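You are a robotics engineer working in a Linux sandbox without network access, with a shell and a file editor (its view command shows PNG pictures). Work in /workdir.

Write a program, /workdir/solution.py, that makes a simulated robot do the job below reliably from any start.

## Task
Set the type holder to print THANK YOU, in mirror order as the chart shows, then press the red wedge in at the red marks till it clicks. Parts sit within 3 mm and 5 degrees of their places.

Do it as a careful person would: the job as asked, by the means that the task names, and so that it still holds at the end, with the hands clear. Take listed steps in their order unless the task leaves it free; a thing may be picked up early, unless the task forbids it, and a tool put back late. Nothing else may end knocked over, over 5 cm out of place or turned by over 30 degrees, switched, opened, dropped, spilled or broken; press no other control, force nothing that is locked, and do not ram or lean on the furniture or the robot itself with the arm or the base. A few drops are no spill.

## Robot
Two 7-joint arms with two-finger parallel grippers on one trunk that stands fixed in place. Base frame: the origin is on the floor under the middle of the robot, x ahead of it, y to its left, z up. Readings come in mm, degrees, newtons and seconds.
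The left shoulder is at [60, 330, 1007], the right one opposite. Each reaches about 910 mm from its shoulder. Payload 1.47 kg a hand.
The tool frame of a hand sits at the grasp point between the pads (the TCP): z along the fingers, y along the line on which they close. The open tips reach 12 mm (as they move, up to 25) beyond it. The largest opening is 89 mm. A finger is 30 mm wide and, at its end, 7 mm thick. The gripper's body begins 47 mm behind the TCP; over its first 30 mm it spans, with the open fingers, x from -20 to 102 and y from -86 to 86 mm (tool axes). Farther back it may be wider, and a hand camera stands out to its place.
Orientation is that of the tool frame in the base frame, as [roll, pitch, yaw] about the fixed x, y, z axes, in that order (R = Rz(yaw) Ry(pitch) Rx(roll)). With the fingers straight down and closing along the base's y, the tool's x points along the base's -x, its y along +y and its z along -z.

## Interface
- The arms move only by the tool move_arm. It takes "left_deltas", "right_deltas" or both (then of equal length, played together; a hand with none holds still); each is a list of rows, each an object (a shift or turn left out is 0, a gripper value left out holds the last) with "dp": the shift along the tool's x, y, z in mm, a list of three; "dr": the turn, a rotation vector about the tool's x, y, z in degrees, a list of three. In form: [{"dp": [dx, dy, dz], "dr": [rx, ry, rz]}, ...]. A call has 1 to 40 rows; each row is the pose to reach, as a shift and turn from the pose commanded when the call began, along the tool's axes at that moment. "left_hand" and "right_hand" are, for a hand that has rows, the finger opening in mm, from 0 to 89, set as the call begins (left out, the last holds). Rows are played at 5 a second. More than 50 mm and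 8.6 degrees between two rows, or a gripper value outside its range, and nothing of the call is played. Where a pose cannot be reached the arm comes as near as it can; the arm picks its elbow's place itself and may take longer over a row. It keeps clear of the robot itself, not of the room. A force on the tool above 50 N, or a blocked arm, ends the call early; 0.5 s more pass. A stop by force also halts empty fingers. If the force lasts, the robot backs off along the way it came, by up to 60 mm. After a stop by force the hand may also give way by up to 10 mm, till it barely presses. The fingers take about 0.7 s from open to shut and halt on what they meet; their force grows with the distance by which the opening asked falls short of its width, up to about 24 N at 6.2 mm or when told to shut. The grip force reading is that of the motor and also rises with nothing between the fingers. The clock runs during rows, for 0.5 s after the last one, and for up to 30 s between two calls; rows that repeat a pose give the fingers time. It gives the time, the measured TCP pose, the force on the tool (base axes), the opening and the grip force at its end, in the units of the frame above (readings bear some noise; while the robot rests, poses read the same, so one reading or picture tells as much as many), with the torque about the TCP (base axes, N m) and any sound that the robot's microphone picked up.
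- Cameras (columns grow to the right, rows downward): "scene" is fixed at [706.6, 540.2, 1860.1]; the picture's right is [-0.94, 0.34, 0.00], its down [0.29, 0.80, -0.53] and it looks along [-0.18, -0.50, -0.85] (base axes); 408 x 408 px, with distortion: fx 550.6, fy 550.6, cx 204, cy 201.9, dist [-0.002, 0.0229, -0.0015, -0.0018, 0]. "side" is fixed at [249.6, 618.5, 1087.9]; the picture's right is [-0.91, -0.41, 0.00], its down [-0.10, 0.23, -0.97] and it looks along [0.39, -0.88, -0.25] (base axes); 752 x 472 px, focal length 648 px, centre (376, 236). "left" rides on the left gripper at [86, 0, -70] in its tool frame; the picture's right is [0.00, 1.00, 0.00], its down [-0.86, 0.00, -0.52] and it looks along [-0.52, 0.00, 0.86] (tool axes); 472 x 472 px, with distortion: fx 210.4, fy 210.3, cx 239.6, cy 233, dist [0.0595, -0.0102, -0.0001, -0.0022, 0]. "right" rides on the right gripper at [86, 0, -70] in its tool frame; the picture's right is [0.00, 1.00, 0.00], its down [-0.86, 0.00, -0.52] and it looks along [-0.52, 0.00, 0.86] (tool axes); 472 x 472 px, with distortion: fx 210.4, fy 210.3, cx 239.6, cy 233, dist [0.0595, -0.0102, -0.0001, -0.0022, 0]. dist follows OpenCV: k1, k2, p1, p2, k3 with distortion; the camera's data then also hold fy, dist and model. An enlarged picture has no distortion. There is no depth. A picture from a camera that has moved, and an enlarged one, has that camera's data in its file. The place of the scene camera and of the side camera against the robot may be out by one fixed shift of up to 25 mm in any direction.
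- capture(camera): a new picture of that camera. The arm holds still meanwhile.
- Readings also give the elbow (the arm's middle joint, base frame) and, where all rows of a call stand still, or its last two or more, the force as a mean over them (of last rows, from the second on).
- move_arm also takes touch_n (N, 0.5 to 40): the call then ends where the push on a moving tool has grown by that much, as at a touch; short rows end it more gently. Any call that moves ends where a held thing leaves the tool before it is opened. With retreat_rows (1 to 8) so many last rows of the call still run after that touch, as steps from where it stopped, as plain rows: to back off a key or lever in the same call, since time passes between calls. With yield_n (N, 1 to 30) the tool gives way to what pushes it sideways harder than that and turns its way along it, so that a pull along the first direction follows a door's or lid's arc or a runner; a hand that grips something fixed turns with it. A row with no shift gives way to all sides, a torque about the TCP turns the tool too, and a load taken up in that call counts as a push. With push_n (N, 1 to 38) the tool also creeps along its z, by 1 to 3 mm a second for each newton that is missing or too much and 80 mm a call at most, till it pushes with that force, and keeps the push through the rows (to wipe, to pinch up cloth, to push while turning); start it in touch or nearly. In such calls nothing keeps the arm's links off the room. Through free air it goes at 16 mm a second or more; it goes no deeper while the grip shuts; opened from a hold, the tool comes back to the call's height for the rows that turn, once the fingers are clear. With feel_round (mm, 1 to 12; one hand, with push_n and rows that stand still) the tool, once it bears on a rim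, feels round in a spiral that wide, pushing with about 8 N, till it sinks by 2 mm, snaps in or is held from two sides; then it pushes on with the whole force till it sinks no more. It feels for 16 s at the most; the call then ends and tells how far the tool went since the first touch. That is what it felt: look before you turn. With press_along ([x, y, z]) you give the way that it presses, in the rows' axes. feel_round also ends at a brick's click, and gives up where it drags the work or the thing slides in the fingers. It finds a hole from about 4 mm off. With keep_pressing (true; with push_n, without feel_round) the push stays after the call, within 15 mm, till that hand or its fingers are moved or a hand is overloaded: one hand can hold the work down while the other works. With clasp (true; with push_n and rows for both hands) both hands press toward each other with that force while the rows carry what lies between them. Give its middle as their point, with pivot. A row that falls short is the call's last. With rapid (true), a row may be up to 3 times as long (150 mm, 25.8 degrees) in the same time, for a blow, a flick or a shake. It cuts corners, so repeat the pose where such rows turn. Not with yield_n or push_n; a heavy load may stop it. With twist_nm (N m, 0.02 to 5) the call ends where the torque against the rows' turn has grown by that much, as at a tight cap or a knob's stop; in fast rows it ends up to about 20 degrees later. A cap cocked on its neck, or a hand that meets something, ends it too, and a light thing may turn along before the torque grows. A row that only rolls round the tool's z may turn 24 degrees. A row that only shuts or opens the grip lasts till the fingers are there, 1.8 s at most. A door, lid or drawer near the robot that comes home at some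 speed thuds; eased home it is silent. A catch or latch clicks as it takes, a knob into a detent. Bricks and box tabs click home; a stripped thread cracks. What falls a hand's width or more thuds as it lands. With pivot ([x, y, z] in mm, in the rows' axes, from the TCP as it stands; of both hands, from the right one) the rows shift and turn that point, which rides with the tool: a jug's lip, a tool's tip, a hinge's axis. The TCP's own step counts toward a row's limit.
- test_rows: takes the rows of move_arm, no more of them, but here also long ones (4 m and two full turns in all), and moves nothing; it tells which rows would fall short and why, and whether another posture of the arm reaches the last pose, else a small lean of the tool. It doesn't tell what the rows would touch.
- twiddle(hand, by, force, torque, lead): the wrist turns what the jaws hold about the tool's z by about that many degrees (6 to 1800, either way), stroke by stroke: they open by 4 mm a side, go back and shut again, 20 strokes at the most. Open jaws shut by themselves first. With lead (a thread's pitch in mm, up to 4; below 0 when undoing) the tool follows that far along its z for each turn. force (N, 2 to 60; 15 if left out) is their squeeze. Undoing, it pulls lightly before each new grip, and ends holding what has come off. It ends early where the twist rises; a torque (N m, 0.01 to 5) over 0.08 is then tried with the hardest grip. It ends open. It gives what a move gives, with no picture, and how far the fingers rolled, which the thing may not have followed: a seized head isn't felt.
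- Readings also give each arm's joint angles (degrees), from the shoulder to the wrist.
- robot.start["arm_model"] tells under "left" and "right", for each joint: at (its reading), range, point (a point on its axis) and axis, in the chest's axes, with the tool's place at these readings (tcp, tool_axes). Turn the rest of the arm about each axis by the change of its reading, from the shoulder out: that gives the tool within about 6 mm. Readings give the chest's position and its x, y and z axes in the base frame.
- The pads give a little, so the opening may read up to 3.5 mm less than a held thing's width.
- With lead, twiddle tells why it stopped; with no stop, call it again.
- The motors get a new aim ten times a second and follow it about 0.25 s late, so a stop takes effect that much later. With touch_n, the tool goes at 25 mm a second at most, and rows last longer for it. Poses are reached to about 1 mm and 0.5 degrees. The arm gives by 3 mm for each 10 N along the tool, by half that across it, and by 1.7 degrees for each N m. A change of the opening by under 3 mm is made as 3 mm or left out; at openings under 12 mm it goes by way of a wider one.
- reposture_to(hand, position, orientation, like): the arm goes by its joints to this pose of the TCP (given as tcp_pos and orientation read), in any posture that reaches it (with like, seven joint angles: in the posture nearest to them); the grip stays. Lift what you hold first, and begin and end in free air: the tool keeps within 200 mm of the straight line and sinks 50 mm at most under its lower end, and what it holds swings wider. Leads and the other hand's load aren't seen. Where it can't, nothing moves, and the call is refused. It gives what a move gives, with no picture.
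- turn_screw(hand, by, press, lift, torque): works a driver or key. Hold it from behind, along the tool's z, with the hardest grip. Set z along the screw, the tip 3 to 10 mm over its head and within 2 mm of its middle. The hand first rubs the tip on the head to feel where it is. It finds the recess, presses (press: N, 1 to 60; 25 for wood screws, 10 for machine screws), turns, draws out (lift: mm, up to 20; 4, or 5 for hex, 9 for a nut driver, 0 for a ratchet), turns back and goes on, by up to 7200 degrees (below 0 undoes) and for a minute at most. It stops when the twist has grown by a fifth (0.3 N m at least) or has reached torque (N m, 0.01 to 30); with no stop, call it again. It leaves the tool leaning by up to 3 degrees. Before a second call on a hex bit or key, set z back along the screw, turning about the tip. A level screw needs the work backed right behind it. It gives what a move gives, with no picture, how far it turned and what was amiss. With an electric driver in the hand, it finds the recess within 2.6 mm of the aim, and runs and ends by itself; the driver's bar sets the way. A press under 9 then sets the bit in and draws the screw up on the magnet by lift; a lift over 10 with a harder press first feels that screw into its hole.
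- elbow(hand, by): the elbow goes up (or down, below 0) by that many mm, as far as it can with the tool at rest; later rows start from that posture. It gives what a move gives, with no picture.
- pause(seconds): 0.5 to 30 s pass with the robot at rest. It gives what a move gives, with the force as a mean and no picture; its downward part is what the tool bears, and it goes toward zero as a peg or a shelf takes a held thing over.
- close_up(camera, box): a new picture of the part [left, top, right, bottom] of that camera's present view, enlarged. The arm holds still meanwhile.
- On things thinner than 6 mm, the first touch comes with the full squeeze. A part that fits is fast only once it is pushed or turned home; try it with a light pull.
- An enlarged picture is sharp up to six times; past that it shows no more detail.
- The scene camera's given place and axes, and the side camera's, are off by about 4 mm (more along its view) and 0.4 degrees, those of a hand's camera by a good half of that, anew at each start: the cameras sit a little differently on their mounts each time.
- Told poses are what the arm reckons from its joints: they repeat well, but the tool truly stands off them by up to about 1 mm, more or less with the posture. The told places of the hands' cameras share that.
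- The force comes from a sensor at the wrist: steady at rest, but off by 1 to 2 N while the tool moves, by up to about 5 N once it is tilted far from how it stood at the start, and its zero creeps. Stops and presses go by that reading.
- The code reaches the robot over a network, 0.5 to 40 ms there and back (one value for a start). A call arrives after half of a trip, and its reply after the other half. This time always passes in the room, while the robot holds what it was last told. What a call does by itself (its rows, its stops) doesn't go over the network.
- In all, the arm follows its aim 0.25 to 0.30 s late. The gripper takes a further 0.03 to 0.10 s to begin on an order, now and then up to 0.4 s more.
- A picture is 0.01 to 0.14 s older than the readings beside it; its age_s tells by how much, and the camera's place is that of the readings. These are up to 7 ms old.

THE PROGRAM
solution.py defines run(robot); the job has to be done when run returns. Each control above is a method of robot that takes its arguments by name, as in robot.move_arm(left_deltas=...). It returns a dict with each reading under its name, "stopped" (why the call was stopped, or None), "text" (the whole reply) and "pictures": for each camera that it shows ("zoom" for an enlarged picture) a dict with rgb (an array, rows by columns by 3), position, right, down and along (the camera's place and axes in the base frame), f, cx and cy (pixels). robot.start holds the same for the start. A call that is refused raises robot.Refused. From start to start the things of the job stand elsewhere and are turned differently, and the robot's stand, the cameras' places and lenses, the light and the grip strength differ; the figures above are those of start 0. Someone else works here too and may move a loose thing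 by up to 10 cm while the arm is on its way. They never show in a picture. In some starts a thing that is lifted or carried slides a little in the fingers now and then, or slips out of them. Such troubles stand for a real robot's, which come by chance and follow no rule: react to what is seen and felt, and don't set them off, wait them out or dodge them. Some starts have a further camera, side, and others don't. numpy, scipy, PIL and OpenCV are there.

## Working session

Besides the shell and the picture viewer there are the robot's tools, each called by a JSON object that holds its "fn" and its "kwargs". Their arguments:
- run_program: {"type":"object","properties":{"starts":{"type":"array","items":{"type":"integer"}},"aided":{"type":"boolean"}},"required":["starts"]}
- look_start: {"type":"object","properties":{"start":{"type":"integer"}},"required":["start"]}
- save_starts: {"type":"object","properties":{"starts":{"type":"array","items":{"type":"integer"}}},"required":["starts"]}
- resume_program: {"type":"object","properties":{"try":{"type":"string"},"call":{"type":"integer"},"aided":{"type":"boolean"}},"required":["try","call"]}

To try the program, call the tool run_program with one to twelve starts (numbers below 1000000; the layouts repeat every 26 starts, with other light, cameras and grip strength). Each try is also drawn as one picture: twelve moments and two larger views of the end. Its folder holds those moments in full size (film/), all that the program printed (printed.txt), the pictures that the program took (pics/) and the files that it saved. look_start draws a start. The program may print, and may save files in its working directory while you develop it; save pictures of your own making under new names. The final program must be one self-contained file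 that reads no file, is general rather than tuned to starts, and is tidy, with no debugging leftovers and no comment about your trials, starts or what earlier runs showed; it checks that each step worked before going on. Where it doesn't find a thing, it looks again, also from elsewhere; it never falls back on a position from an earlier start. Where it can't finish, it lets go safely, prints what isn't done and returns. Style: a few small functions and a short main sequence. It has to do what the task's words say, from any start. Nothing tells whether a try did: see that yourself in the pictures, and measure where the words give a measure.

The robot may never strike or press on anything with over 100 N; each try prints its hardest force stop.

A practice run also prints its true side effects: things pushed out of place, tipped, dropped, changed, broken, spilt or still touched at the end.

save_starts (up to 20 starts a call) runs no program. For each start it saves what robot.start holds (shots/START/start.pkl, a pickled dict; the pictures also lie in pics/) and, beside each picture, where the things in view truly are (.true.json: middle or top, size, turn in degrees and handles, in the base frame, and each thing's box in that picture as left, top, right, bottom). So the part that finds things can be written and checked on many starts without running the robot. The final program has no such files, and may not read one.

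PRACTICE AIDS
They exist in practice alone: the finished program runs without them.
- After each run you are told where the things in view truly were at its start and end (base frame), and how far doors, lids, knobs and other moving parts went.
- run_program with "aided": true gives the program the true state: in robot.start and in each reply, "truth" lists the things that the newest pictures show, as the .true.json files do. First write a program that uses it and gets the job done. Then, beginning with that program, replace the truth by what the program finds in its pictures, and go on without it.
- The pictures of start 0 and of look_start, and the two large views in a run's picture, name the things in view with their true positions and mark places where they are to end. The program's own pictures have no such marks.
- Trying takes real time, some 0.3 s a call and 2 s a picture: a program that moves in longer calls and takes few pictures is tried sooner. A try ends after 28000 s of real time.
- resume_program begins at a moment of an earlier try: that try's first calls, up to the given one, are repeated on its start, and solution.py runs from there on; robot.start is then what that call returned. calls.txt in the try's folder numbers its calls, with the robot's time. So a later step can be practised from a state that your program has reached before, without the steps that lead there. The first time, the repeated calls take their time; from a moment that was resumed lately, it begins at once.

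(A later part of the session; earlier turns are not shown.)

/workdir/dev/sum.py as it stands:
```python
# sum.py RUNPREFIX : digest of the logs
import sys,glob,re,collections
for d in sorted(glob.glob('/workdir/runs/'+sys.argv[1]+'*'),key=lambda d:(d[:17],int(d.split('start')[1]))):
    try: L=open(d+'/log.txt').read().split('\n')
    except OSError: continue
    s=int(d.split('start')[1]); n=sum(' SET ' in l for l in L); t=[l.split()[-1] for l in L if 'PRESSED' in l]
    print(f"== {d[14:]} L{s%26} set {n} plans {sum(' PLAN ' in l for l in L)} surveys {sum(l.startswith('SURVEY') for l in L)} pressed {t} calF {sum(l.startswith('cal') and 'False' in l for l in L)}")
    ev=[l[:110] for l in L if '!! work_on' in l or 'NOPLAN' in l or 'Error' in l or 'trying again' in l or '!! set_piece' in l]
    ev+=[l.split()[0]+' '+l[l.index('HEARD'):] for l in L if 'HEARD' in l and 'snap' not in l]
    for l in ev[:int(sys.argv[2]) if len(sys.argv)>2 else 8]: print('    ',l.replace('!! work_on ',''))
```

{"fn": "run_program", "kwargs": {"starts": [300,301,302,303,304,305,306,307,308,309,310,311]}}

```text
start 300: the program ran to its end; ended at 1418 s after 1056 calls; force stops 0; side effects: none; picture: runs/035_start300/film.png
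truly, at the start (base frame, mm): flower block middle [288.0, -510.0, 753.0], turned 125.0 degrees; letter u block middle [579.0, -361.0, 762.0], turned 18.0 degrees; letter o block middle [393.0, -761.0, 762.0], turned 30.0 degrees; letter y block middle [528.0, -303.0, 753.0], turned -26.0 degrees; heart block middle [266.0, -652.0, 762.0], turned 60.0 degrees; letter k block middle [371.0, -495.0, 762.0], turned -154.0 degrees; letter n block middle [388.0, -437.0, 748.0], turned 125.0 degrees; letter a block middle [648.0, -459.0, 762.0], turned -149.0 degrees; letter h block middle [348.0, -785.0, 762.0], turned 0.0 degrees; letter t block middle [426.0, -400.0, 753.0], turned 61.0 degrees; flower block middle [216.0, -653.0, 762.0], turned -20.0 degrees; red wedge middle [328.0, -479.0, 746.0], turned 161.0 degrees; cream washer middle [680.0, -157.0, 758.0], turned -135.0 degrees; cream washer middle [638.0, -199.0, 758.0], turned -135.0 degrees; spacer strip middle [762.0, -56.0, 758.0], turned -135.0 degrees; spacer strip middle [793.0, -87.0, 758.0], turned -135.0 degrees
truly, at the end (base frame, mm): flower block middle [504.0, -458.0, 776.0], turned 45.0 degrees; letter u block middle [493.0, -470.0, 776.0], turned -135.0 degrees; letter o block middle [482.0, -481.0, 776.0], turned -135.0 degrees; letter y block middle [471.0, -492.0, 776.0], turned -135.0 degrees; heart block middle [459.0, -504.0, 776.0], turned -135.0 degrees; letter k block middle [448.0, -515.0, 776.0], turned -135.0 degrees; letter n block middle [437.0, -526.0, 776.0], turned -135.0 degrees; letter a block middle [425.0, -537.0, 776.0], turned -135.0 degrees; letter h block middle [409.0, -554.0, 776.0], turned -135.0 degrees; letter t block middle [295.0, -599.0, 762.0], turned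 -135.0 degrees; flower block middle [216.0, -652.0, 762.0], turned -20.0 degrees; red wedge middle [328.0, -479.0, 746.0], turned 161.0 degrees; letter s block middle [564.0, -420.0, 762.0], turned -135.0 degrees; type holder middle [443.0, -520.0, 761.0], turned -135.0 degrees; letter e block middle [632.0, -353.0, 762.0], turned -135.0 degrees; cream washer middle [638.0, -199.0, 758.0], turned -135.0 degrees
Not done: the T could not be set. Pieces still to be set: ['T', 'flowe

start 301: the program ran to its end; ended at 954 s after 690 calls; force stops 0; side effects: none; picture: runs/035_start301/film.png
truly, at the start (base frame, mm): flower block middle [607.0, -463.0, 762.0], turned 158.0 degrees; letter u block middle [533.0, -359.0, 748.0], turned -137.0 degrees; letter o block middle [517.0, -244.0, 753.0], turned 80.0 degrees; letter y block middle [515.0, 18.0, 753.0], turned -97.0 degrees; heart block middle [663.0, -471.0, 762.0], turned -127.0 degrees; letter k block middle [678.0, -224.0, 762.0], turned 77.0 degrees; letter n block middle [509.0, -296.0, 753.0], turned -2.0 degrees; letter a block middle [772.0, -50.0, 762.0], turned -143.0 degrees; letter h block middle [680.0, -290.0, 762.0], turned -49.0 degrees; letter t block middle [575.0, 98.0, 754.0], turned 7.0 degrees; flower block middle [520.0, -486.0, 753.0], turned -144.0 degrees; red wedge middle [716.0, -449.0, 755.0], turned -109.0 degrees; cream washer middle [542.0, 160.0, 758.0], turned -90.0 degrees; cream washer middle [542.0, 220.0, 758.0], turned -90.0 degrees; type holder middle [631.0, -205.0, 761.0], turned -90.0 degrees; letter e block middle [646.0, 47.0, 762.0], turned -90.0 degrees
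truly, at the end (base frame, mm): flower block middle [631.0, -118.0, 776.0], turned -90.0 degrees; letter u block middle [631.0, -134.0, 776.0], turned -90.0 degrees; letter o block middle [631.0, -150.0, 776.0], turned -90.0 degrees; letter y block middle [631.0, -166.0, 776.0], turned -90.0 degrees; heart block middle [631.0, -182.0, 776.0], turned -90.0 degrees; letter k block middle [631.0, -198.0, 776.0], turned -90.0 degrees; letter n block middle [631.0, -214.0, 776.0], turned -90.0 degrees; letter a block middle [631.0, -229.0, 776.0], turned -90.0 degrees; letter h block middle [631.0, -245.0, 776.0], turned -90.0 degrees; letter t block middle [631.0, -261.0, 776.0], turned -90.0 degrees; flower block middle [631.0, -277.0, 776.0], turned 90.0 degrees; red wedge middle [631.0, -293.0, 775.0], turned 90.0 degrees; spacer strip middle [528.0, 349.0, 758.0], turned -90.0 degrees; spacer strip middle [528.0, 501.0, 758.0], turned -90.0 degrees; spacer strip middle [572.0, 349.0, 758.0], turned -90.0 degrees; spacer strip middle [572.0, 501.0, 758.0], turned -90.0 degrees
The line is set and the wedge has clicked.

start 302: the program ran to its end; ended at 1076 s after 771 calls; force stops 0; side effects: none; picture: runs/035_start302/film.png
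truly, at the start (base frame, mm): flower block middle [574.0, -3.0, 748.0], turned 51.0 degrees; letter u block middle [731.0, -213.0, 762.0], turned -62.0 degrees; letter o block middle [624.0, -219.0, 762.0], turned 47.0 degrees; letter y block middle [573.0, 91.0, 753.0], turned -30.0 degrees; heart block middle [678.0, -378.0, 762.0], turned 77.0 degrees; letter k block middle [632.0, 201.0, 755.0], turned -22.0 degrees; letter n block middle [715.0, -281.0, 762.0], turned -70.0 degrees; letter a block middle [552.0, -64.0, 753.0], turned 75.0 degrees; letter h block middle [671.0, -427.0, 753.0], turned -69.0 degrees; letter t block middle [719.0, 107.0, 762.0], turned 83.0 degrees; flower block middle [610.0, -431.0, 753.0], turned 123.0 degrees; red wedge middle [557.0, -183.0, 746.0], turned -44.0 degrees; cream washer middle [592.0, 260.0, 758.0], turned -90.0 degrees; cream washer middle [592.0, 320.0, 758.0], turned -90.0 degrees; letter e block middle [696.0, 147.0, 762.0], turned -90.0 degrees; yellow page middle [676.0, 289.0, 760.0], turned -90.0 degrees
truly, at the end (base frame, mm): flower block middle [682.0, -177.0, 776.0], turned 90.0 degrees; letter u block middle [681.0, -34.0, 776.0], turned -90.0 degrees; letter o block middle [681.0, -50.0, 776.0], turned -90.0 degrees; letter y block middle [681.0, -66.0, 776.0], turned -90.0 degrees; heart block middle [681.0, -82.0, 776.0], turned -90.0 degrees; letter k block middle [681.0, -98.0, 776.0], turned -90.0 degrees; letter n block middle [681.0, -114.0, 776.0], turned -90.0 degrees; letter a block middle [681.0, -130.0, 776.0], turned -90.0 degrees; letter h block middle [681.0, -145.0, 776.0], turned -90.0 degrees; letter t block middle [681.0, -161.0, 776.0], turned -90.0 degrees; flower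 block middle [681.0, -18.0, 776.0], turned 90.0 degrees; red wedge middle [681.0, -193.0, 775.0], turned 90.0 degrees; spacer strip middle [578.0, 449.0, 758.0], turned -90.0 degrees; cream washer middle [592.0, 320.0, 758.0], turned -90.0 degrees; cream washer middle [592.0, 260.0, 758.0], turned -90.0 degrees; spacer strip middle [622.0, 449.0, 758.0], turned -90.0 degrees
The line is set and the wedge has clicked.

start 303: the program ran to its end; ended at 1027 s after 728 calls; force stops 0; side effects: none; picture: runs/035_start303/film.png
truly, at the start (base frame, mm): flower block middle [714.0, -435.0, 753.0], turned 114.0 degrees; letter u block middle [800.0, 58.0, 762.0], turned 10.0 degrees; letter o block middle [737.0, -359.0, 762.0], turned 40.0 degrees; letter y block middle [633.0, -122.0, 762.0], turned -89.0 degrees; heart block middle [619.0, 18.0, 762.0], turned -92.0 degrees; letter k block middle [568.0, 33.0, 753.0], turned 136.0 degrees; letter n block middle [575.0, -244.0, 753.0], turned -109.0 degrees; letter a block middle [873.0, 50.0, 748.0], turned 153.0 degrees; letter h block middle [636.0, -270.0, 762.0], turned 16.0 degrees; letter t block middle [567.0, 128.0, 753.0], turned 29.0 degrees; flower block middle [581.0, -79.0, 753.0], turned -180.0 degrees; red wedge middle [608.0, -164.0, 755.0], turned -174.0 degrees; cream washer middle [592.0, 260.0, 758.0], turned -90.0 degrees; letter e block middle [696.0, 147.0, 762.0], turned -90.0 degrees; letter s block middle [696.0, 51.0, 762.0], turned -90.0 degrees; cream washer middle [592.0, 320.0, 758.0], turned -90.0 degrees
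truly, at the end (base frame, mm): flower block middle [681.0, -177.0, 776.0], turned 90.0 degrees; letter u block middle [681.0, -34.0, 776.0], turned -90.0 degrees; letter o block middle [681.0, -50.0, 776.0], turned -90.0 degrees; letter y block middle [681.0, -66.0, 776.0], turned -90.0 degrees; heart block middle [681.0, -82.0, 776.0], turned -90.0 degrees; letter k block middle [681.0, -98.0, 776.0], turned -90.0 degrees; letter n block middle [681.0, -114.0, 776.0], turned -90.0 degrees; letter a block middle [681.0, -129.0, 776.0], turned -90.0 degrees; letter h block middle [681.0, -145.0, 776.0], turned -90.0 degrees; letter t block middle [681.0, -161.0, 776.0], turned -90.0 degrees; flower block middle [681.0, -18.0, 776.0], turned -90.0 degrees; red wedge middle [681.0, -193.0, 775.0], turned 90.0 degrees; spacer strip middle [578.0, 449.0, 758.0], turned -90.0 degrees; cream washer middle [592.0, 320.0, 758.0], turned -90.0 degrees; cream washer middle [592.0, 260.0, 758.0], turned -90.0 degrees; spacer strip middle [622.0, 449.0, 758.0], turned -90.0 degrees
The line is set and the wedge has clicked.

start 304: the program ran to its end; ended at 1108 s after 787 calls; force stops 0; side effects: none; picture: runs/035_start304/film.png
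truly, at the start (base frame, mm): flower block middle [609.0, -101.0, 762.0], turned -119.0 degrees; letter u block middle [678.0, 150.0, 748.0], turned 100.0 degrees; letter o block middle [570.0, -415.0, 753.0], turned 34.0 degrees; letter y block middle [573.0, -25.0, 753.0], turned 43.0 degrees; heart block middle [579.0, -223.0, 753.0], turned 140.0 degrees; letter k block middle [571.0, 82.0, 753.0], turned 80.0 degrees; letter n block middle [577.0, -351.0, 753.0], turned -103.0 degrees; letter a block middle [620.0, -52.0, 762.0], turned 76.0 degrees; letter h block middle [680.0, -377.0, 762.0], turned 14.0 degrees; letter t block middle [777.0, 121.0, 762.0], turned -109.0 degrees; flower block middle [730.0, -387.0, 762.0], turned 138.0 degrees; red wedge middle [713.0, -431.0, 755.0], turned -111.0 degrees; cream washer middle [592.0, 210.0, 758.0], turned -90.0 degrees; cream washer middle [592.0, 270.0, 758.0], turned -90.0 degrees; type holder middle [681.0, -155.0, 761.0], turned -90.0 degrees; letter e block middle [696.0, 97.0, 762.0], turned -90.0 degrees
truly, at the end (base frame, mm): flower block middle [681.0, -68.0, 776.0], turned -90.0 degrees; letter u block middle [681.0, -84.0, 776.0], turned -90.0 degrees; letter o block middle [681.0, -100.0, 776.0], turned -90.0 degrees; letter y block middle [681.0, -116.0, 776.0], turned -90.0 degrees; heart block middle [681.0, -132.0, 776.0], turned -90.0 degrees; letter k block middle [681.0, -148.0, 776.0], turned -90.0 degrees; letter n block middle [681.0, -164.0, 776.0], turned -90.0 degrees; letter a block middle [681.0, -180.0, 776.0], turned -90.0 degrees; letter h block middle [681.0, -195.0, 776.0], turned -90.0 degrees; letter t block middle [681.0, -211.0, 776.0], turned -90.0 degrees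; flower block middle [681.0, -227.0, 776.0], turned 90.0 degrees; red wedge middle [681.0, -243.0, 775.0], turned 90.0 degrees; spacer strip middle [578.0, 399.0, 758.0], turned -90.0 degrees; cream washer middle [592.0, 270.0, 758.0], turned -90.0 degrees; spacer strip middle [622.0, 399.0, 758.0], turned -90.0 degrees; spacer strip middle [578.0, 551.0, 758.0], turned -90.0 degrees
The line is set and the wedge has clicked.

start 305: the program ran to its end; ended at 927 s after 656 calls; force stops 0; side effects: none; picture: runs/035_start305/film.png
truly, at the start (base frame, mm): flower block middle [609.0, -304.0, 762.0], turned 70.0 degrees; letter u block middle [577.0, -114.0, 762.0], turned 78.0 degrees; letter o block middle [723.0, -325.0, 762.0], turned -118.0 degrees; letter y block middle [727.0, 107.0, 762.0], turned 61.0 degrees; heart block middle [526.0, -127.0, 753.0], turned 174.0 degrees; letter k block middle [627.0, 113.0, 762.0], turned -147.0 degrees; letter n block middle [518.0, -256.0, 753.0], turned 148.0 degrees; letter a block middle [751.0, 65.0, 762.0], turned 44.0 degrees; letter h block middle [523.0, -438.0, 753.0], turned 129.0 degrees; letter t block middle [526.0, -61.0, 753.0], turned 7.0 degrees; flower block middle [527.0, -392.0, 753.0], turned -91.0 degrees; red wedge middle [520.0, -334.0, 746.0], turned 46.0 degrees; letter s block middle [646.0, 51.0, 762.0], turned -90.0 degrees; letter e block middle [646.0, 147.0, 762.0], turned -90.0 degrees; cream washer middle [542.0, 260.0, 758.0], turned -90.0 degrees; letter r block middle [701.0, 51.0, 762.0], turned -90.0 degrees
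truly, at the end (base frame, mm): flower block middle [631.0, -18.0, 776.0], turned -90.0 degrees; letter u block middle [631.0, -34.0, 776.0], turned -90.0 degrees; letter o block middle [631.0, -50.0, 776.0], turned -90.0 degrees; letter y block middle [631.0, -66.0, 776.0], turned -90.0 degrees; heart block middle [631.0, -82.0, 776.0], turned -90.0 degrees; letter k block middle [631.0, -98.0, 776.0], turned -90.0 degrees; letter n block middle [631.0, -114.0, 776.0], turned -90.0 degrees; letter a block middle [631.0, -130.0, 776.0], turned -90.0 degrees; letter h block middle [631.0, -145.0, 776.0], turned -90.0 degrees; letter t block middle [631.0, -161.0, 776.0], turned -90.0 degrees; flower block middle [631.0, -177.0, 776.0], turned 90.0 degrees; red wedge middle [631.0, -193.0, 775.0], turned 91.0 degrees; spacer strip middle [528.0, 449.0, 758.0], turned -90.0 degrees; cream washer middle [542.0, 320.0, 758.0], turned -90.0 degrees; cream washer middle [542.0, 260.0, 758.0], turned -90.0 degrees; spacer strip middle [572.0, 449.0, 758.0], turned -90.0 degrees
The line is set and the wedge has clicked.

start 306: the program ran to its end; ended at 889 s after 647 calls; force stops 0; side effects: none; picture: runs/035_start306/film.png
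truly, at the start (base frame, mm): flower block middle [615.0, -109.0, 762.0], turned -3.0 degrees; letter u block middle [820.0, -43.0, 762.0], turned -113.0 degrees; letter o block middle [794.0, -454.0, 762.0], turned -173.0 degrees; letter y block middle [579.0, 83.0, 753.0], turned -122.0 degrees; heart block middle [732.0, -257.0, 762.0], turned 139.0 degrees; letter k block middle [564.0, -93.0, 753.0], turned -40.0 degrees; letter n block middle [568.0, -168.0, 753.0], turned 38.0 degrees; letter a block middle [824.0, 67.0, 762.0], turned 150.0 degrees; letter h block middle [725.0, -525.0, 753.0], turned 167.0 degrees; letter t block middle [575.0, -13.0, 753.0], turned 171.0 degrees; flower block middle [573.0, -481.0, 753.0], turned 160.0 degrees; red wedge middle [725.0, -429.0, 755.0], turned -4.0 degrees; cream washer middle [592.0, 160.0, 758.0], turned -90.0 degrees; cream washer middle [592.0, 220.0, 758.0], turned -90.0 degrees; type holder middle [681.0, -205.0, 761.0], turned -90.0 degrees; yellow page middle [676.0, 189.0, 760.0], turned -90.0 degrees
truly, at the end (base frame, mm): flower block middle [681.0, -118.0, 776.0], turned 90.0 degrees; letter u block middle [681.0, -134.0, 776.0], turned -90.0 degrees; letter o block middle [681.0, -150.0, 776.0], turned -90.0 degrees; letter y block middle [681.0, -166.0, 776.0], turned -90.0 degrees; heart block middle [681.0, -182.0, 776.0], turned -90.0 degrees; letter k block middle [681.0, -198.0, 776.0], turned -90.0 degrees; letter n block middle [681.0, -214.0, 776.0], turned -90.0 degrees; letter a block middle [681.0, -229.0, 776.0], turned -90.0 degrees; letter h block middle [682.0, -245.0, 776.0], turned -90.0 degrees; letter t block middle [682.0, -261.0, 776.0], turned -90.0 degrees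; flower block middle [682.0, -277.0, 776.0], turned 90.0 degrees; red wedge middle [681.0, -293.0, 775.0], turned 91.0 degrees; spacer strip middle [578.0, 349.0, 758.0], turned -90.0 degrees; spacer strip middle [578.0, 501.0, 758.0], turned -90.0 degrees; spacer strip middle [622.0, 349.0, 758.0], turned -90.0 degrees; cream washer middle [592.0, 220.0, 758.0], turned -90.0 degrees
The line is set and the wedge has clicked.

start 307: the program ran to its end; ended at 1027 s after 748 calls; force stops 0; side effects: none; picture: runs/035_start307/film.png
truly, at the start (base frame, mm): flower block middle [715.0, -498.0, 753.0], turned 76.0 degrees; letter u block middle [618.0, -42.0, 762.0], turned -173.0 degrees; letter o block middle [612.0, -87.0, 762.0], turned 94.0 degrees; letter y block middle [581.0, -157.0, 748.0], turned 148.0 degrees; heart block middle [623.0, -279.0, 762.0], turned -76.0 degrees; letter k block middle [790.0, 42.0, 762.0], turned -106.0 degrees; letter n block middle [642.0, -479.0, 753.0], turned -134.0 degrees; letter a block middle [572.0, -69.0, 753.0], turned 153.0 degrees; letter h block middle [731.0, -187.0, 762.0], turned -157.0 degrees; letter t block middle [773.0, 91.0, 762.0], turned 90.0 degrees; flower block middle [621.0, -243.0, 762.0], turned -66.0 degrees; red wedge middle [570.0, -262.0, 746.0], turned 131.0 degrees; letter s block middle [696.0, 1.0, 762.0], turned -90.0 degrees; cream washer middle [592.0, 210.0, 758.0], turned -90.0 degrees; letter e block middle [696.0, 97.0, 762.0], turned -90.0 degrees; type holder middle [681.0, -155.0, 761.0], turned -90.0 degrees
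truly, at the end (base frame, mm): flower block middle [682.0, -227.0, 776.0], turned 90.0 degrees; letter u block middle [681.0, -84.0, 776.0], turned -90.0 degrees; letter o block middle [681.0, -100.0, 776.0], turned -90.0 degrees; letter y block middle [681.0, -116.0, 776.0], turned -90.0 degrees; heart block middle [681.0, -132.0, 776.0], turned -90.0 degrees; letter k block middle [681.0, -148.0, 776.0], turned -90.0 degrees; letter n block middle [681.0, -164.0, 776.0], turned -90.0 degrees; letter a block middle [682.0, -179.0, 776.0], turned -90.0 degrees; letter h block middle [681.0, -195.0, 776.0], turned -90.0 degrees; letter t block middle [681.0, -211.0, 776.0], turned -90.0 degrees; flower block middle [681.0, -68.0, 776.0], turned -90.0 degrees; red wedge middle [681.0, -243.0, 775.0], turned 90.0 degrees; spacer strip middle [578.0, 399.0, 758.0], turned -90.0 degrees; cream washer middle [592.0, 270.0, 758.0], turned -90.0 degrees; spacer strip middle [622.0, 399.0, 758.0], turned -90.0 degrees; cream washer middle [592.0, 210.0, 758.0], turned -90.0 degrees
The line is set and the wedge has clicked.

start 308: the program ran to its end; ended at 869 s after 603 calls; force stops 0; side effects: none; picture: runs/035_start308/film.png
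truly, at the start (base frame, mm): flower block middle [572.0, -249.0, 762.0], turned 153.0 degrees; letter u block middle [512.0, 21.0, 753.0], turned 12.0 degrees; letter o block middle [648.0, -550.0, 753.0], turned 80.0 degrees; letter y block middle [769.0, 20.0, 762.0], turned 21.0 degrees; heart block middle [584.0, -458.0, 762.0], turned -156.0 degrees; letter k block middle [587.0, 32.0, 762.0], turned 57.0 degrees; letter n block middle [520.0, -292.0, 753.0], turned 26.0 degrees; letter a block middle [544.0, -22.0, 753.0], turned -88.0 degrees; letter h block middle [552.0, -514.0, 753.0], turned 133.0 degrees; letter t block middle [558.0, -130.0, 762.0], turned 81.0 degrees; flower block middle [586.0, -368.0, 762.0], turned -124.0 degrees; red wedge middle [521.0, -243.0, 746.0], turned 116.0 degrees; cream washer middle [542.0, 160.0, 758.0], turned -90.0 degrees; cream washer middle [542.0, 220.0, 758.0], turned -90.0 degrees; letter e block middle [646.0, 47.0, 762.0], turned -90.0 degrees; yellow page middle [626.0, 189.0, 760.0], turned -90.0 degrees
truly, at the end (base frame, mm): flower block middle [631.0, -118.0, 776.0], turned -90.0 degrees; letter u block middle [631.0, -134.0, 776.0], turned -90.0 degrees; letter o block middle [631.0, -150.0, 776.0], turned -90.0 degrees; letter y block middle [631.0, -166.0, 776.0], turned -90.0 degrees; heart block middle [631.0, -182.0, 776.0], turned -90.0 degrees; letter k block middle [631.0, -198.0, 776.0], turned -90.0 degrees; letter n block middle [631.0, -214.0, 776.0], turned -90.0 degrees; letter a block middle [631.0, -229.0, 776.0], turned -90.0 degrees; letter h block middle [631.0, -245.0, 776.0], turned -90.0 degrees; letter t block middle [631.0, -261.0, 776.0], turned -90.0 degrees;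 flower block middle [631.0, -277.0, 776.0], turned 90.0 degrees; red wedge middle [631.0, -293.0, 775.0], turned 90.0 degrees; spacer strip middle [528.0, 349.0, 758.0], turned -90.0 degrees; spacer strip middle [528.0, 501.0, 758.0], turned -90.0 degrees; spacer strip middle [572.0, 349.0, 758.0], turned -90.0 degrees; spacer strip middle [572.0, 501.0, 758.0], turned -90.0 degrees
The line is set and the wedge has clicked.

start 309: the program ran to its end; ended at 958 s after 691 calls; force stops 0; side effects: none; picture: runs/035_start309/film.png
truly, at the start (base frame, mm): flower block middle [612.0, -410.0, 762.0], turned -61.0 degrees; letter u block middle [731.0, -244.0, 762.0], turned 59.0 degrees; letter o block middle [627.0, -270.0, 762.0], turned 131.0 degrees; letter y block middle [574.0, -57.0, 753.0], turned 110.0 degrees; heart block middle [606.0, -218.0, 762.0], turned -98.0 degrees; letter k block middle [626.0, -34.0, 762.0], turned -27.0 degrees; letter n block middle [734.0, -467.0, 751.0], turned 151.0 degrees; letter a block middle [627.0, -108.0, 762.0], turned 138.0 degrees; letter h block middle [807.0, -366.0, 762.0], turned -15.0 degrees; letter t block middle [576.0, 36.0, 753.0], turned -124.0 degrees; flower block middle [614.0, -149.0, 762.0], turned 57.0 degrees; red wedge middle [708.0, -364.0, 755.0], turned 104.0 degrees; letter s block middle [696.0, 1.0, 762.0], turned -90.0 degrees; cream washer middle [592.0, 210.0, 758.0], turned -90.0 degrees; letter e block middle [696.0, 97.0, 762.0], turned -90.0 degrees; type holder middle [681.0, -155.0, 761.0], turned -90.0 degrees
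truly, at the end (base frame, mm): flower block middle [681.0, -227.0, 776.0], turned -90.0 degrees; letter u block middle [681.0, -84.0, 776.0], turned -90.0 degrees; letter o block middle [681.0, -100.0, 776.0], turned -90.0 degrees; letter y block middle [681.0, -116.0, 776.0], turned -90.0 degrees; heart block middle [681.0, -132.0, 776.0], turned -90.0 degrees; letter k block middle [681.0, -148.0, 776.0], turned -90.0 degrees; letter n block middle [681.0, -164.0, 776.0], turned -90.0 degrees; letter a block middle [681.0, -180.0, 776.0], turned -90.0 degrees; letter h block middle [681.0, -195.0, 776.0], turned -90.0 degrees; letter t block middle [681.0, -211.0, 776.0], turned -90.0 degrees; flower block middle [681.0, -68.0, 776.0], turned -90.0 degrees; red wedge middle [681.0, -243.0, 775.0], turned 90.0 degrees; spacer strip middle [578.0, 399.0, 758.0], turned -90.0 degrees; cream washer middle [592.0, 270.0, 758.0], turned -90.0 degrees; spacer strip middle [622.0, 399.0, 758.0], turned -90.0 degrees; cream washer middle [592.0, 210.0, 758.0], turned -90.0 degrees
The line is set and the wedge has clicked.

start 310: the program ran to its end; ended at 942 s after 662 calls; force stops 0; side effects: none; picture: runs/035_start310/film.png
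truly, at the start (base frame, mm): flower block middle [526.0, -124.0, 753.0], turned 54.0 degrees; letter u block middle [571.0, -24.0, 762.0], turned 12.0 degrees; letter o block middle [519.0, -337.0, 753.0], turned 123.0 degrees; letter y block middle [533.0, 41.0, 753.0], turned 149.0 degrees; heart block middle [537.0, -250.0, 753.0], turned 37.0 degrees; letter k block middle [692.0, 162.0, 762.0], turned 172.0 degrees; letter n block middle [755.0, -261.0, 762.0], turned -165.0 degrees; letter a block middle [523.0, 175.0, 753.0], turned -99.0 degrees; letter h block middle [700.0, -429.0, 753.0], turned 94.0 degrees; letter t block middle [755.0, 59.0, 762.0], turned 125.0 degrees; flower block middle [530.0, -290.0, 753.0], turned 89.0 degrees; red wedge middle [610.0, -333.0, 755.0], turned 127.0 degrees; type holder middle [631.0, -105.0, 761.0], turned -90.0 degrees; type board middle [676.0, -105.0, 747.0], turned -90.0 degrees; cream washer middle [542.0, 260.0, 758.0], turned -90.0 degrees; cream washer middle [542.0, 320.0, 758.0], turned -90.0 degrees
truly, at the end (base frame, mm): flower block middle [631.0, -18.0, 776.0], turned 90.0 degrees; letter u block middle [631.0, -34.0, 776.0], turned -90.0 degrees; letter o block middle [631.0, -50.0, 776.0], turned -90.0 degrees; letter y block middle [631.0, -66.0, 776.0], turned -90.0 degrees; heart block middle [631.0, -82.0, 776.0], turned -90.0 degrees; letter k block middle [631.0, -98.0, 776.0], turned -90.0 degrees; letter n block middle [631.0, -114.0, 776.0], turned -90.0 degrees; letter a block middle [631.0, -129.0, 776.0], turned -90.0 degrees; letter h block middle [631.0, -145.0, 776.0], turned -90.0 degrees; letter t block middle [631.0, -161.0, 776.0], turned -90.0 degrees; flower block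 middle [631.0, -177.0, 776.0], turned 90.0 degrees; red wedge middle [631.0, -193.0, 775.0], turned 89.0 degrees; spacer strip middle [528.0, 449.0, 758.0], turned -90.0 degrees; cream washer middle [542.0, 320.0, 758.0], turned -90.0 degrees; cream washer middle [542.0, 260.0, 758.0], turned -90.0 degrees; spacer strip middle [572.0, 449.0, 758.0], turned -90.0 degrees
The line is set and the wedge has clicked.

start 311: the program ran to its end; ended at 764 s after 554 calls; force stops 0; side effects: none; picture: runs/035_start311/film.png
truly, at the start (base frame, mm): flower block middle [682.0, -503.0, 753.0], turned 4.0 degrees; letter u block middle [565.0, -265.0, 753.0], turned -170.0 degrees; letter o block middle [618.0, -250.0, 762.0], turned -146.0 degrees; letter y block middle [657.0, -31.0, 762.0], turned 89.0 degrees; heart block middle [790.0, -435.0, 762.0], turned -133.0 degrees; letter k block middle [578.0, -36.0, 748.0], turned -18.0 degrees; letter n block middle [719.0, -432.0, 762.0], turned -179.0 degrees; letter a block middle [624.0, -115.0, 762.0], turned -109.0 degrees; letter h block middle [571.0, -313.0, 753.0], turned -149.0 degrees; letter t block middle [572.0, 56.0, 753.0], turned -83.0 degrees; flower block middle [572.0, -471.0, 753.0], turned -48.0 degrees; red wedge middle [730.0, -378.0, 755.0], turned 31.0 degrees; cream washer middle [592.0, 160.0, 758.0], turned -90.0 degrees; cream washer middle [592.0, 220.0, 758.0], turned -90.0 degrees; letter e block middle [696.0, 47.0, 762.0], turned -90.0 degrees; yellow page middle [676.0, 189.0, 760.0], turned -90.0 degrees
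truly, at the end (base frame, mm): flower block middle [681.0, -277.0, 776.0], turned 90.0 degrees; letter u block middle [681.0, -134.0, 776.0], turned -90.0 degrees; letter o block middle [681.0, -150.0, 776.0], turned -90.0 degrees; letter y block middle [681.0, -166.0, 776.0], turned -90.0 degrees; heart block middle [681.0, -182.0, 776.0], turned -90.0 degrees; letter k block middle [681.0, -198.0, 776.0], turned -90.0 degrees; letter n block middle [681.0, -214.0, 776.0], turned -90.0 degrees; letter a block middle [681.0, -230.0, 776.0], turned -90.0 degrees; letter h block middle [681.0, -245.0, 776.0], turned -90.0 degrees; letter t block middle [681.0, -261.0, 776.0], turned -90.0 degrees; flower block middle [681.0, -118.0, 776.0], turned 90.0 degrees; red wedge middle [681.0, -293.0, 775.0], turned 90.0 degrees; spacer strip middle [578.0, 349.0, 758.0], turned -90.0 degrees; spacer strip middle [578.0, 501.0, 758.0], turned -90.0 degrees; spacer strip middle [622.0, 349.0, 758.0], turned -90.0 degrees; cream washer middle [592.0, 220.0, 758.0], turned -90.0 degrees
The line is set and the wedge has clicked.
```

```bash
cd /workdir && python3 dev/sum.py 035 14; cat dev/ctx.sh
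```

```text
== 035_start300 L14 set 9 plans 31 surveys 1 pressed [] calF 2
     212 stopped (right hand): the held thing left the tool; the commanded pose is now the measured one
     430 a move was refused: it found no way there; nothing moved
     458 a move was refused: it found no way there; nothing moved
     489 a move was refused: it found no way there; nothing moved
     508 a piece has slid in the fingers
     546 stopped in row 4 (right hand): the force on the tool changed by as much as was asked; the comma
     583 stopped in row 4 (right hand): the force on the tool changed by as much as was asked; the comma
     630 a move was refused: it found no way there; nothing moved
     641 the fingers have no room
     696 stopped in row 4 (right hand): the force on the tool changed by as much as was asked; the comma
     733 stopped in row 3 (right hand): the force on the tool changed by as much as was asked; the comma
     772 stopped in row 3 (right hand): the force on the tool changed by as much as was asked; the comma
     811 stopped in row 4 (right hand): the force on the tool changed by as much as was asked; the comma
     849 stopped in row 3 (right hand): the force on the tool changed by as much as was asked; the comma
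== 035_start301 L15 set 12 plans 17 surveys 1 pressed ['914.3'] calF 3
== 035_start302 L16 set 12 plans 19 surveys 3 pressed ['1038.1'] calF 1
     362 a piece has slid in the fingers
== 035_start303 L17 set 12 plans 19 surveys 2 pressed ['990.2'] calF 0
     381 a piece is not where it was
     519 stopped (right hand): the held thing left the tool; the commanded pose is now the measured one
== 035_start304 L18 set 12 plans 22 surveys 1 pressed ['1070.0'] calF 1
     116 stopped in row 9 (left hand): the force on the tool changed by as much as was asked; the comman
     133 stopped in row 9 (left hand): the force on the tool changed by as much as was asked; the comman
     463 stopped (right hand): the held thing left the tool; the commanded pose is now the measured one
     617 stopped (right hand): the held thing left the tool; the commanded pose is now the measured one
== 035_start305 L19 set 12 plans 17 surveys 1 pressed ['889.8'] calF 0
     398 a piece is not where it was
     541 stopped (right hand): the held thing left the tool; the commanded pose is now the measured one
== 035_start306 L20 set 12 plans 17 surveys 1 pressed ['851.1'] calF 0
== 035_start307 L21 set 12 plans 20 surveys 2 pressed ['990.5'] calF 0
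     223 a piece is not where it was
     382 stopped in row 3 (right hand): the held thing left the tool; the commanded pose is now the meas
== 035_start308 L22 set 12 plans 15 surveys 1 pressed ['827.9'] calF 4
     267 a piece is not well in the fingers
== 035_start309 L23 set 12 plans 19 surveys 1 pressed ['921.0'] calF 0
     290 a piece has slid in the fingers
== 035_start310 L24 set 12 plans 17 surveys 1 pressed ['903.8'] calF 1
     418 the fingers have no room
== 035_start311 L25 set 12 plans 14 surveys 1 pressed ['725.4'] calF 0
#!/bin/bash
# ctx.sh RUN from to : log lines between two call numbers
awk -v a=$2 -v b=$3 '{ if ($1 ~ /^[0-9]+$/) n=$1; if (n>=a && n<=b) print }' runs/$1*/log.txt | sed 's/  */ /g; s/stopped in row [0-9]* ([a-z]* hand): the force on the tool.*/TOUCH/; s/; the commanded pose.*//' | cut -c1-${W:-130}
```

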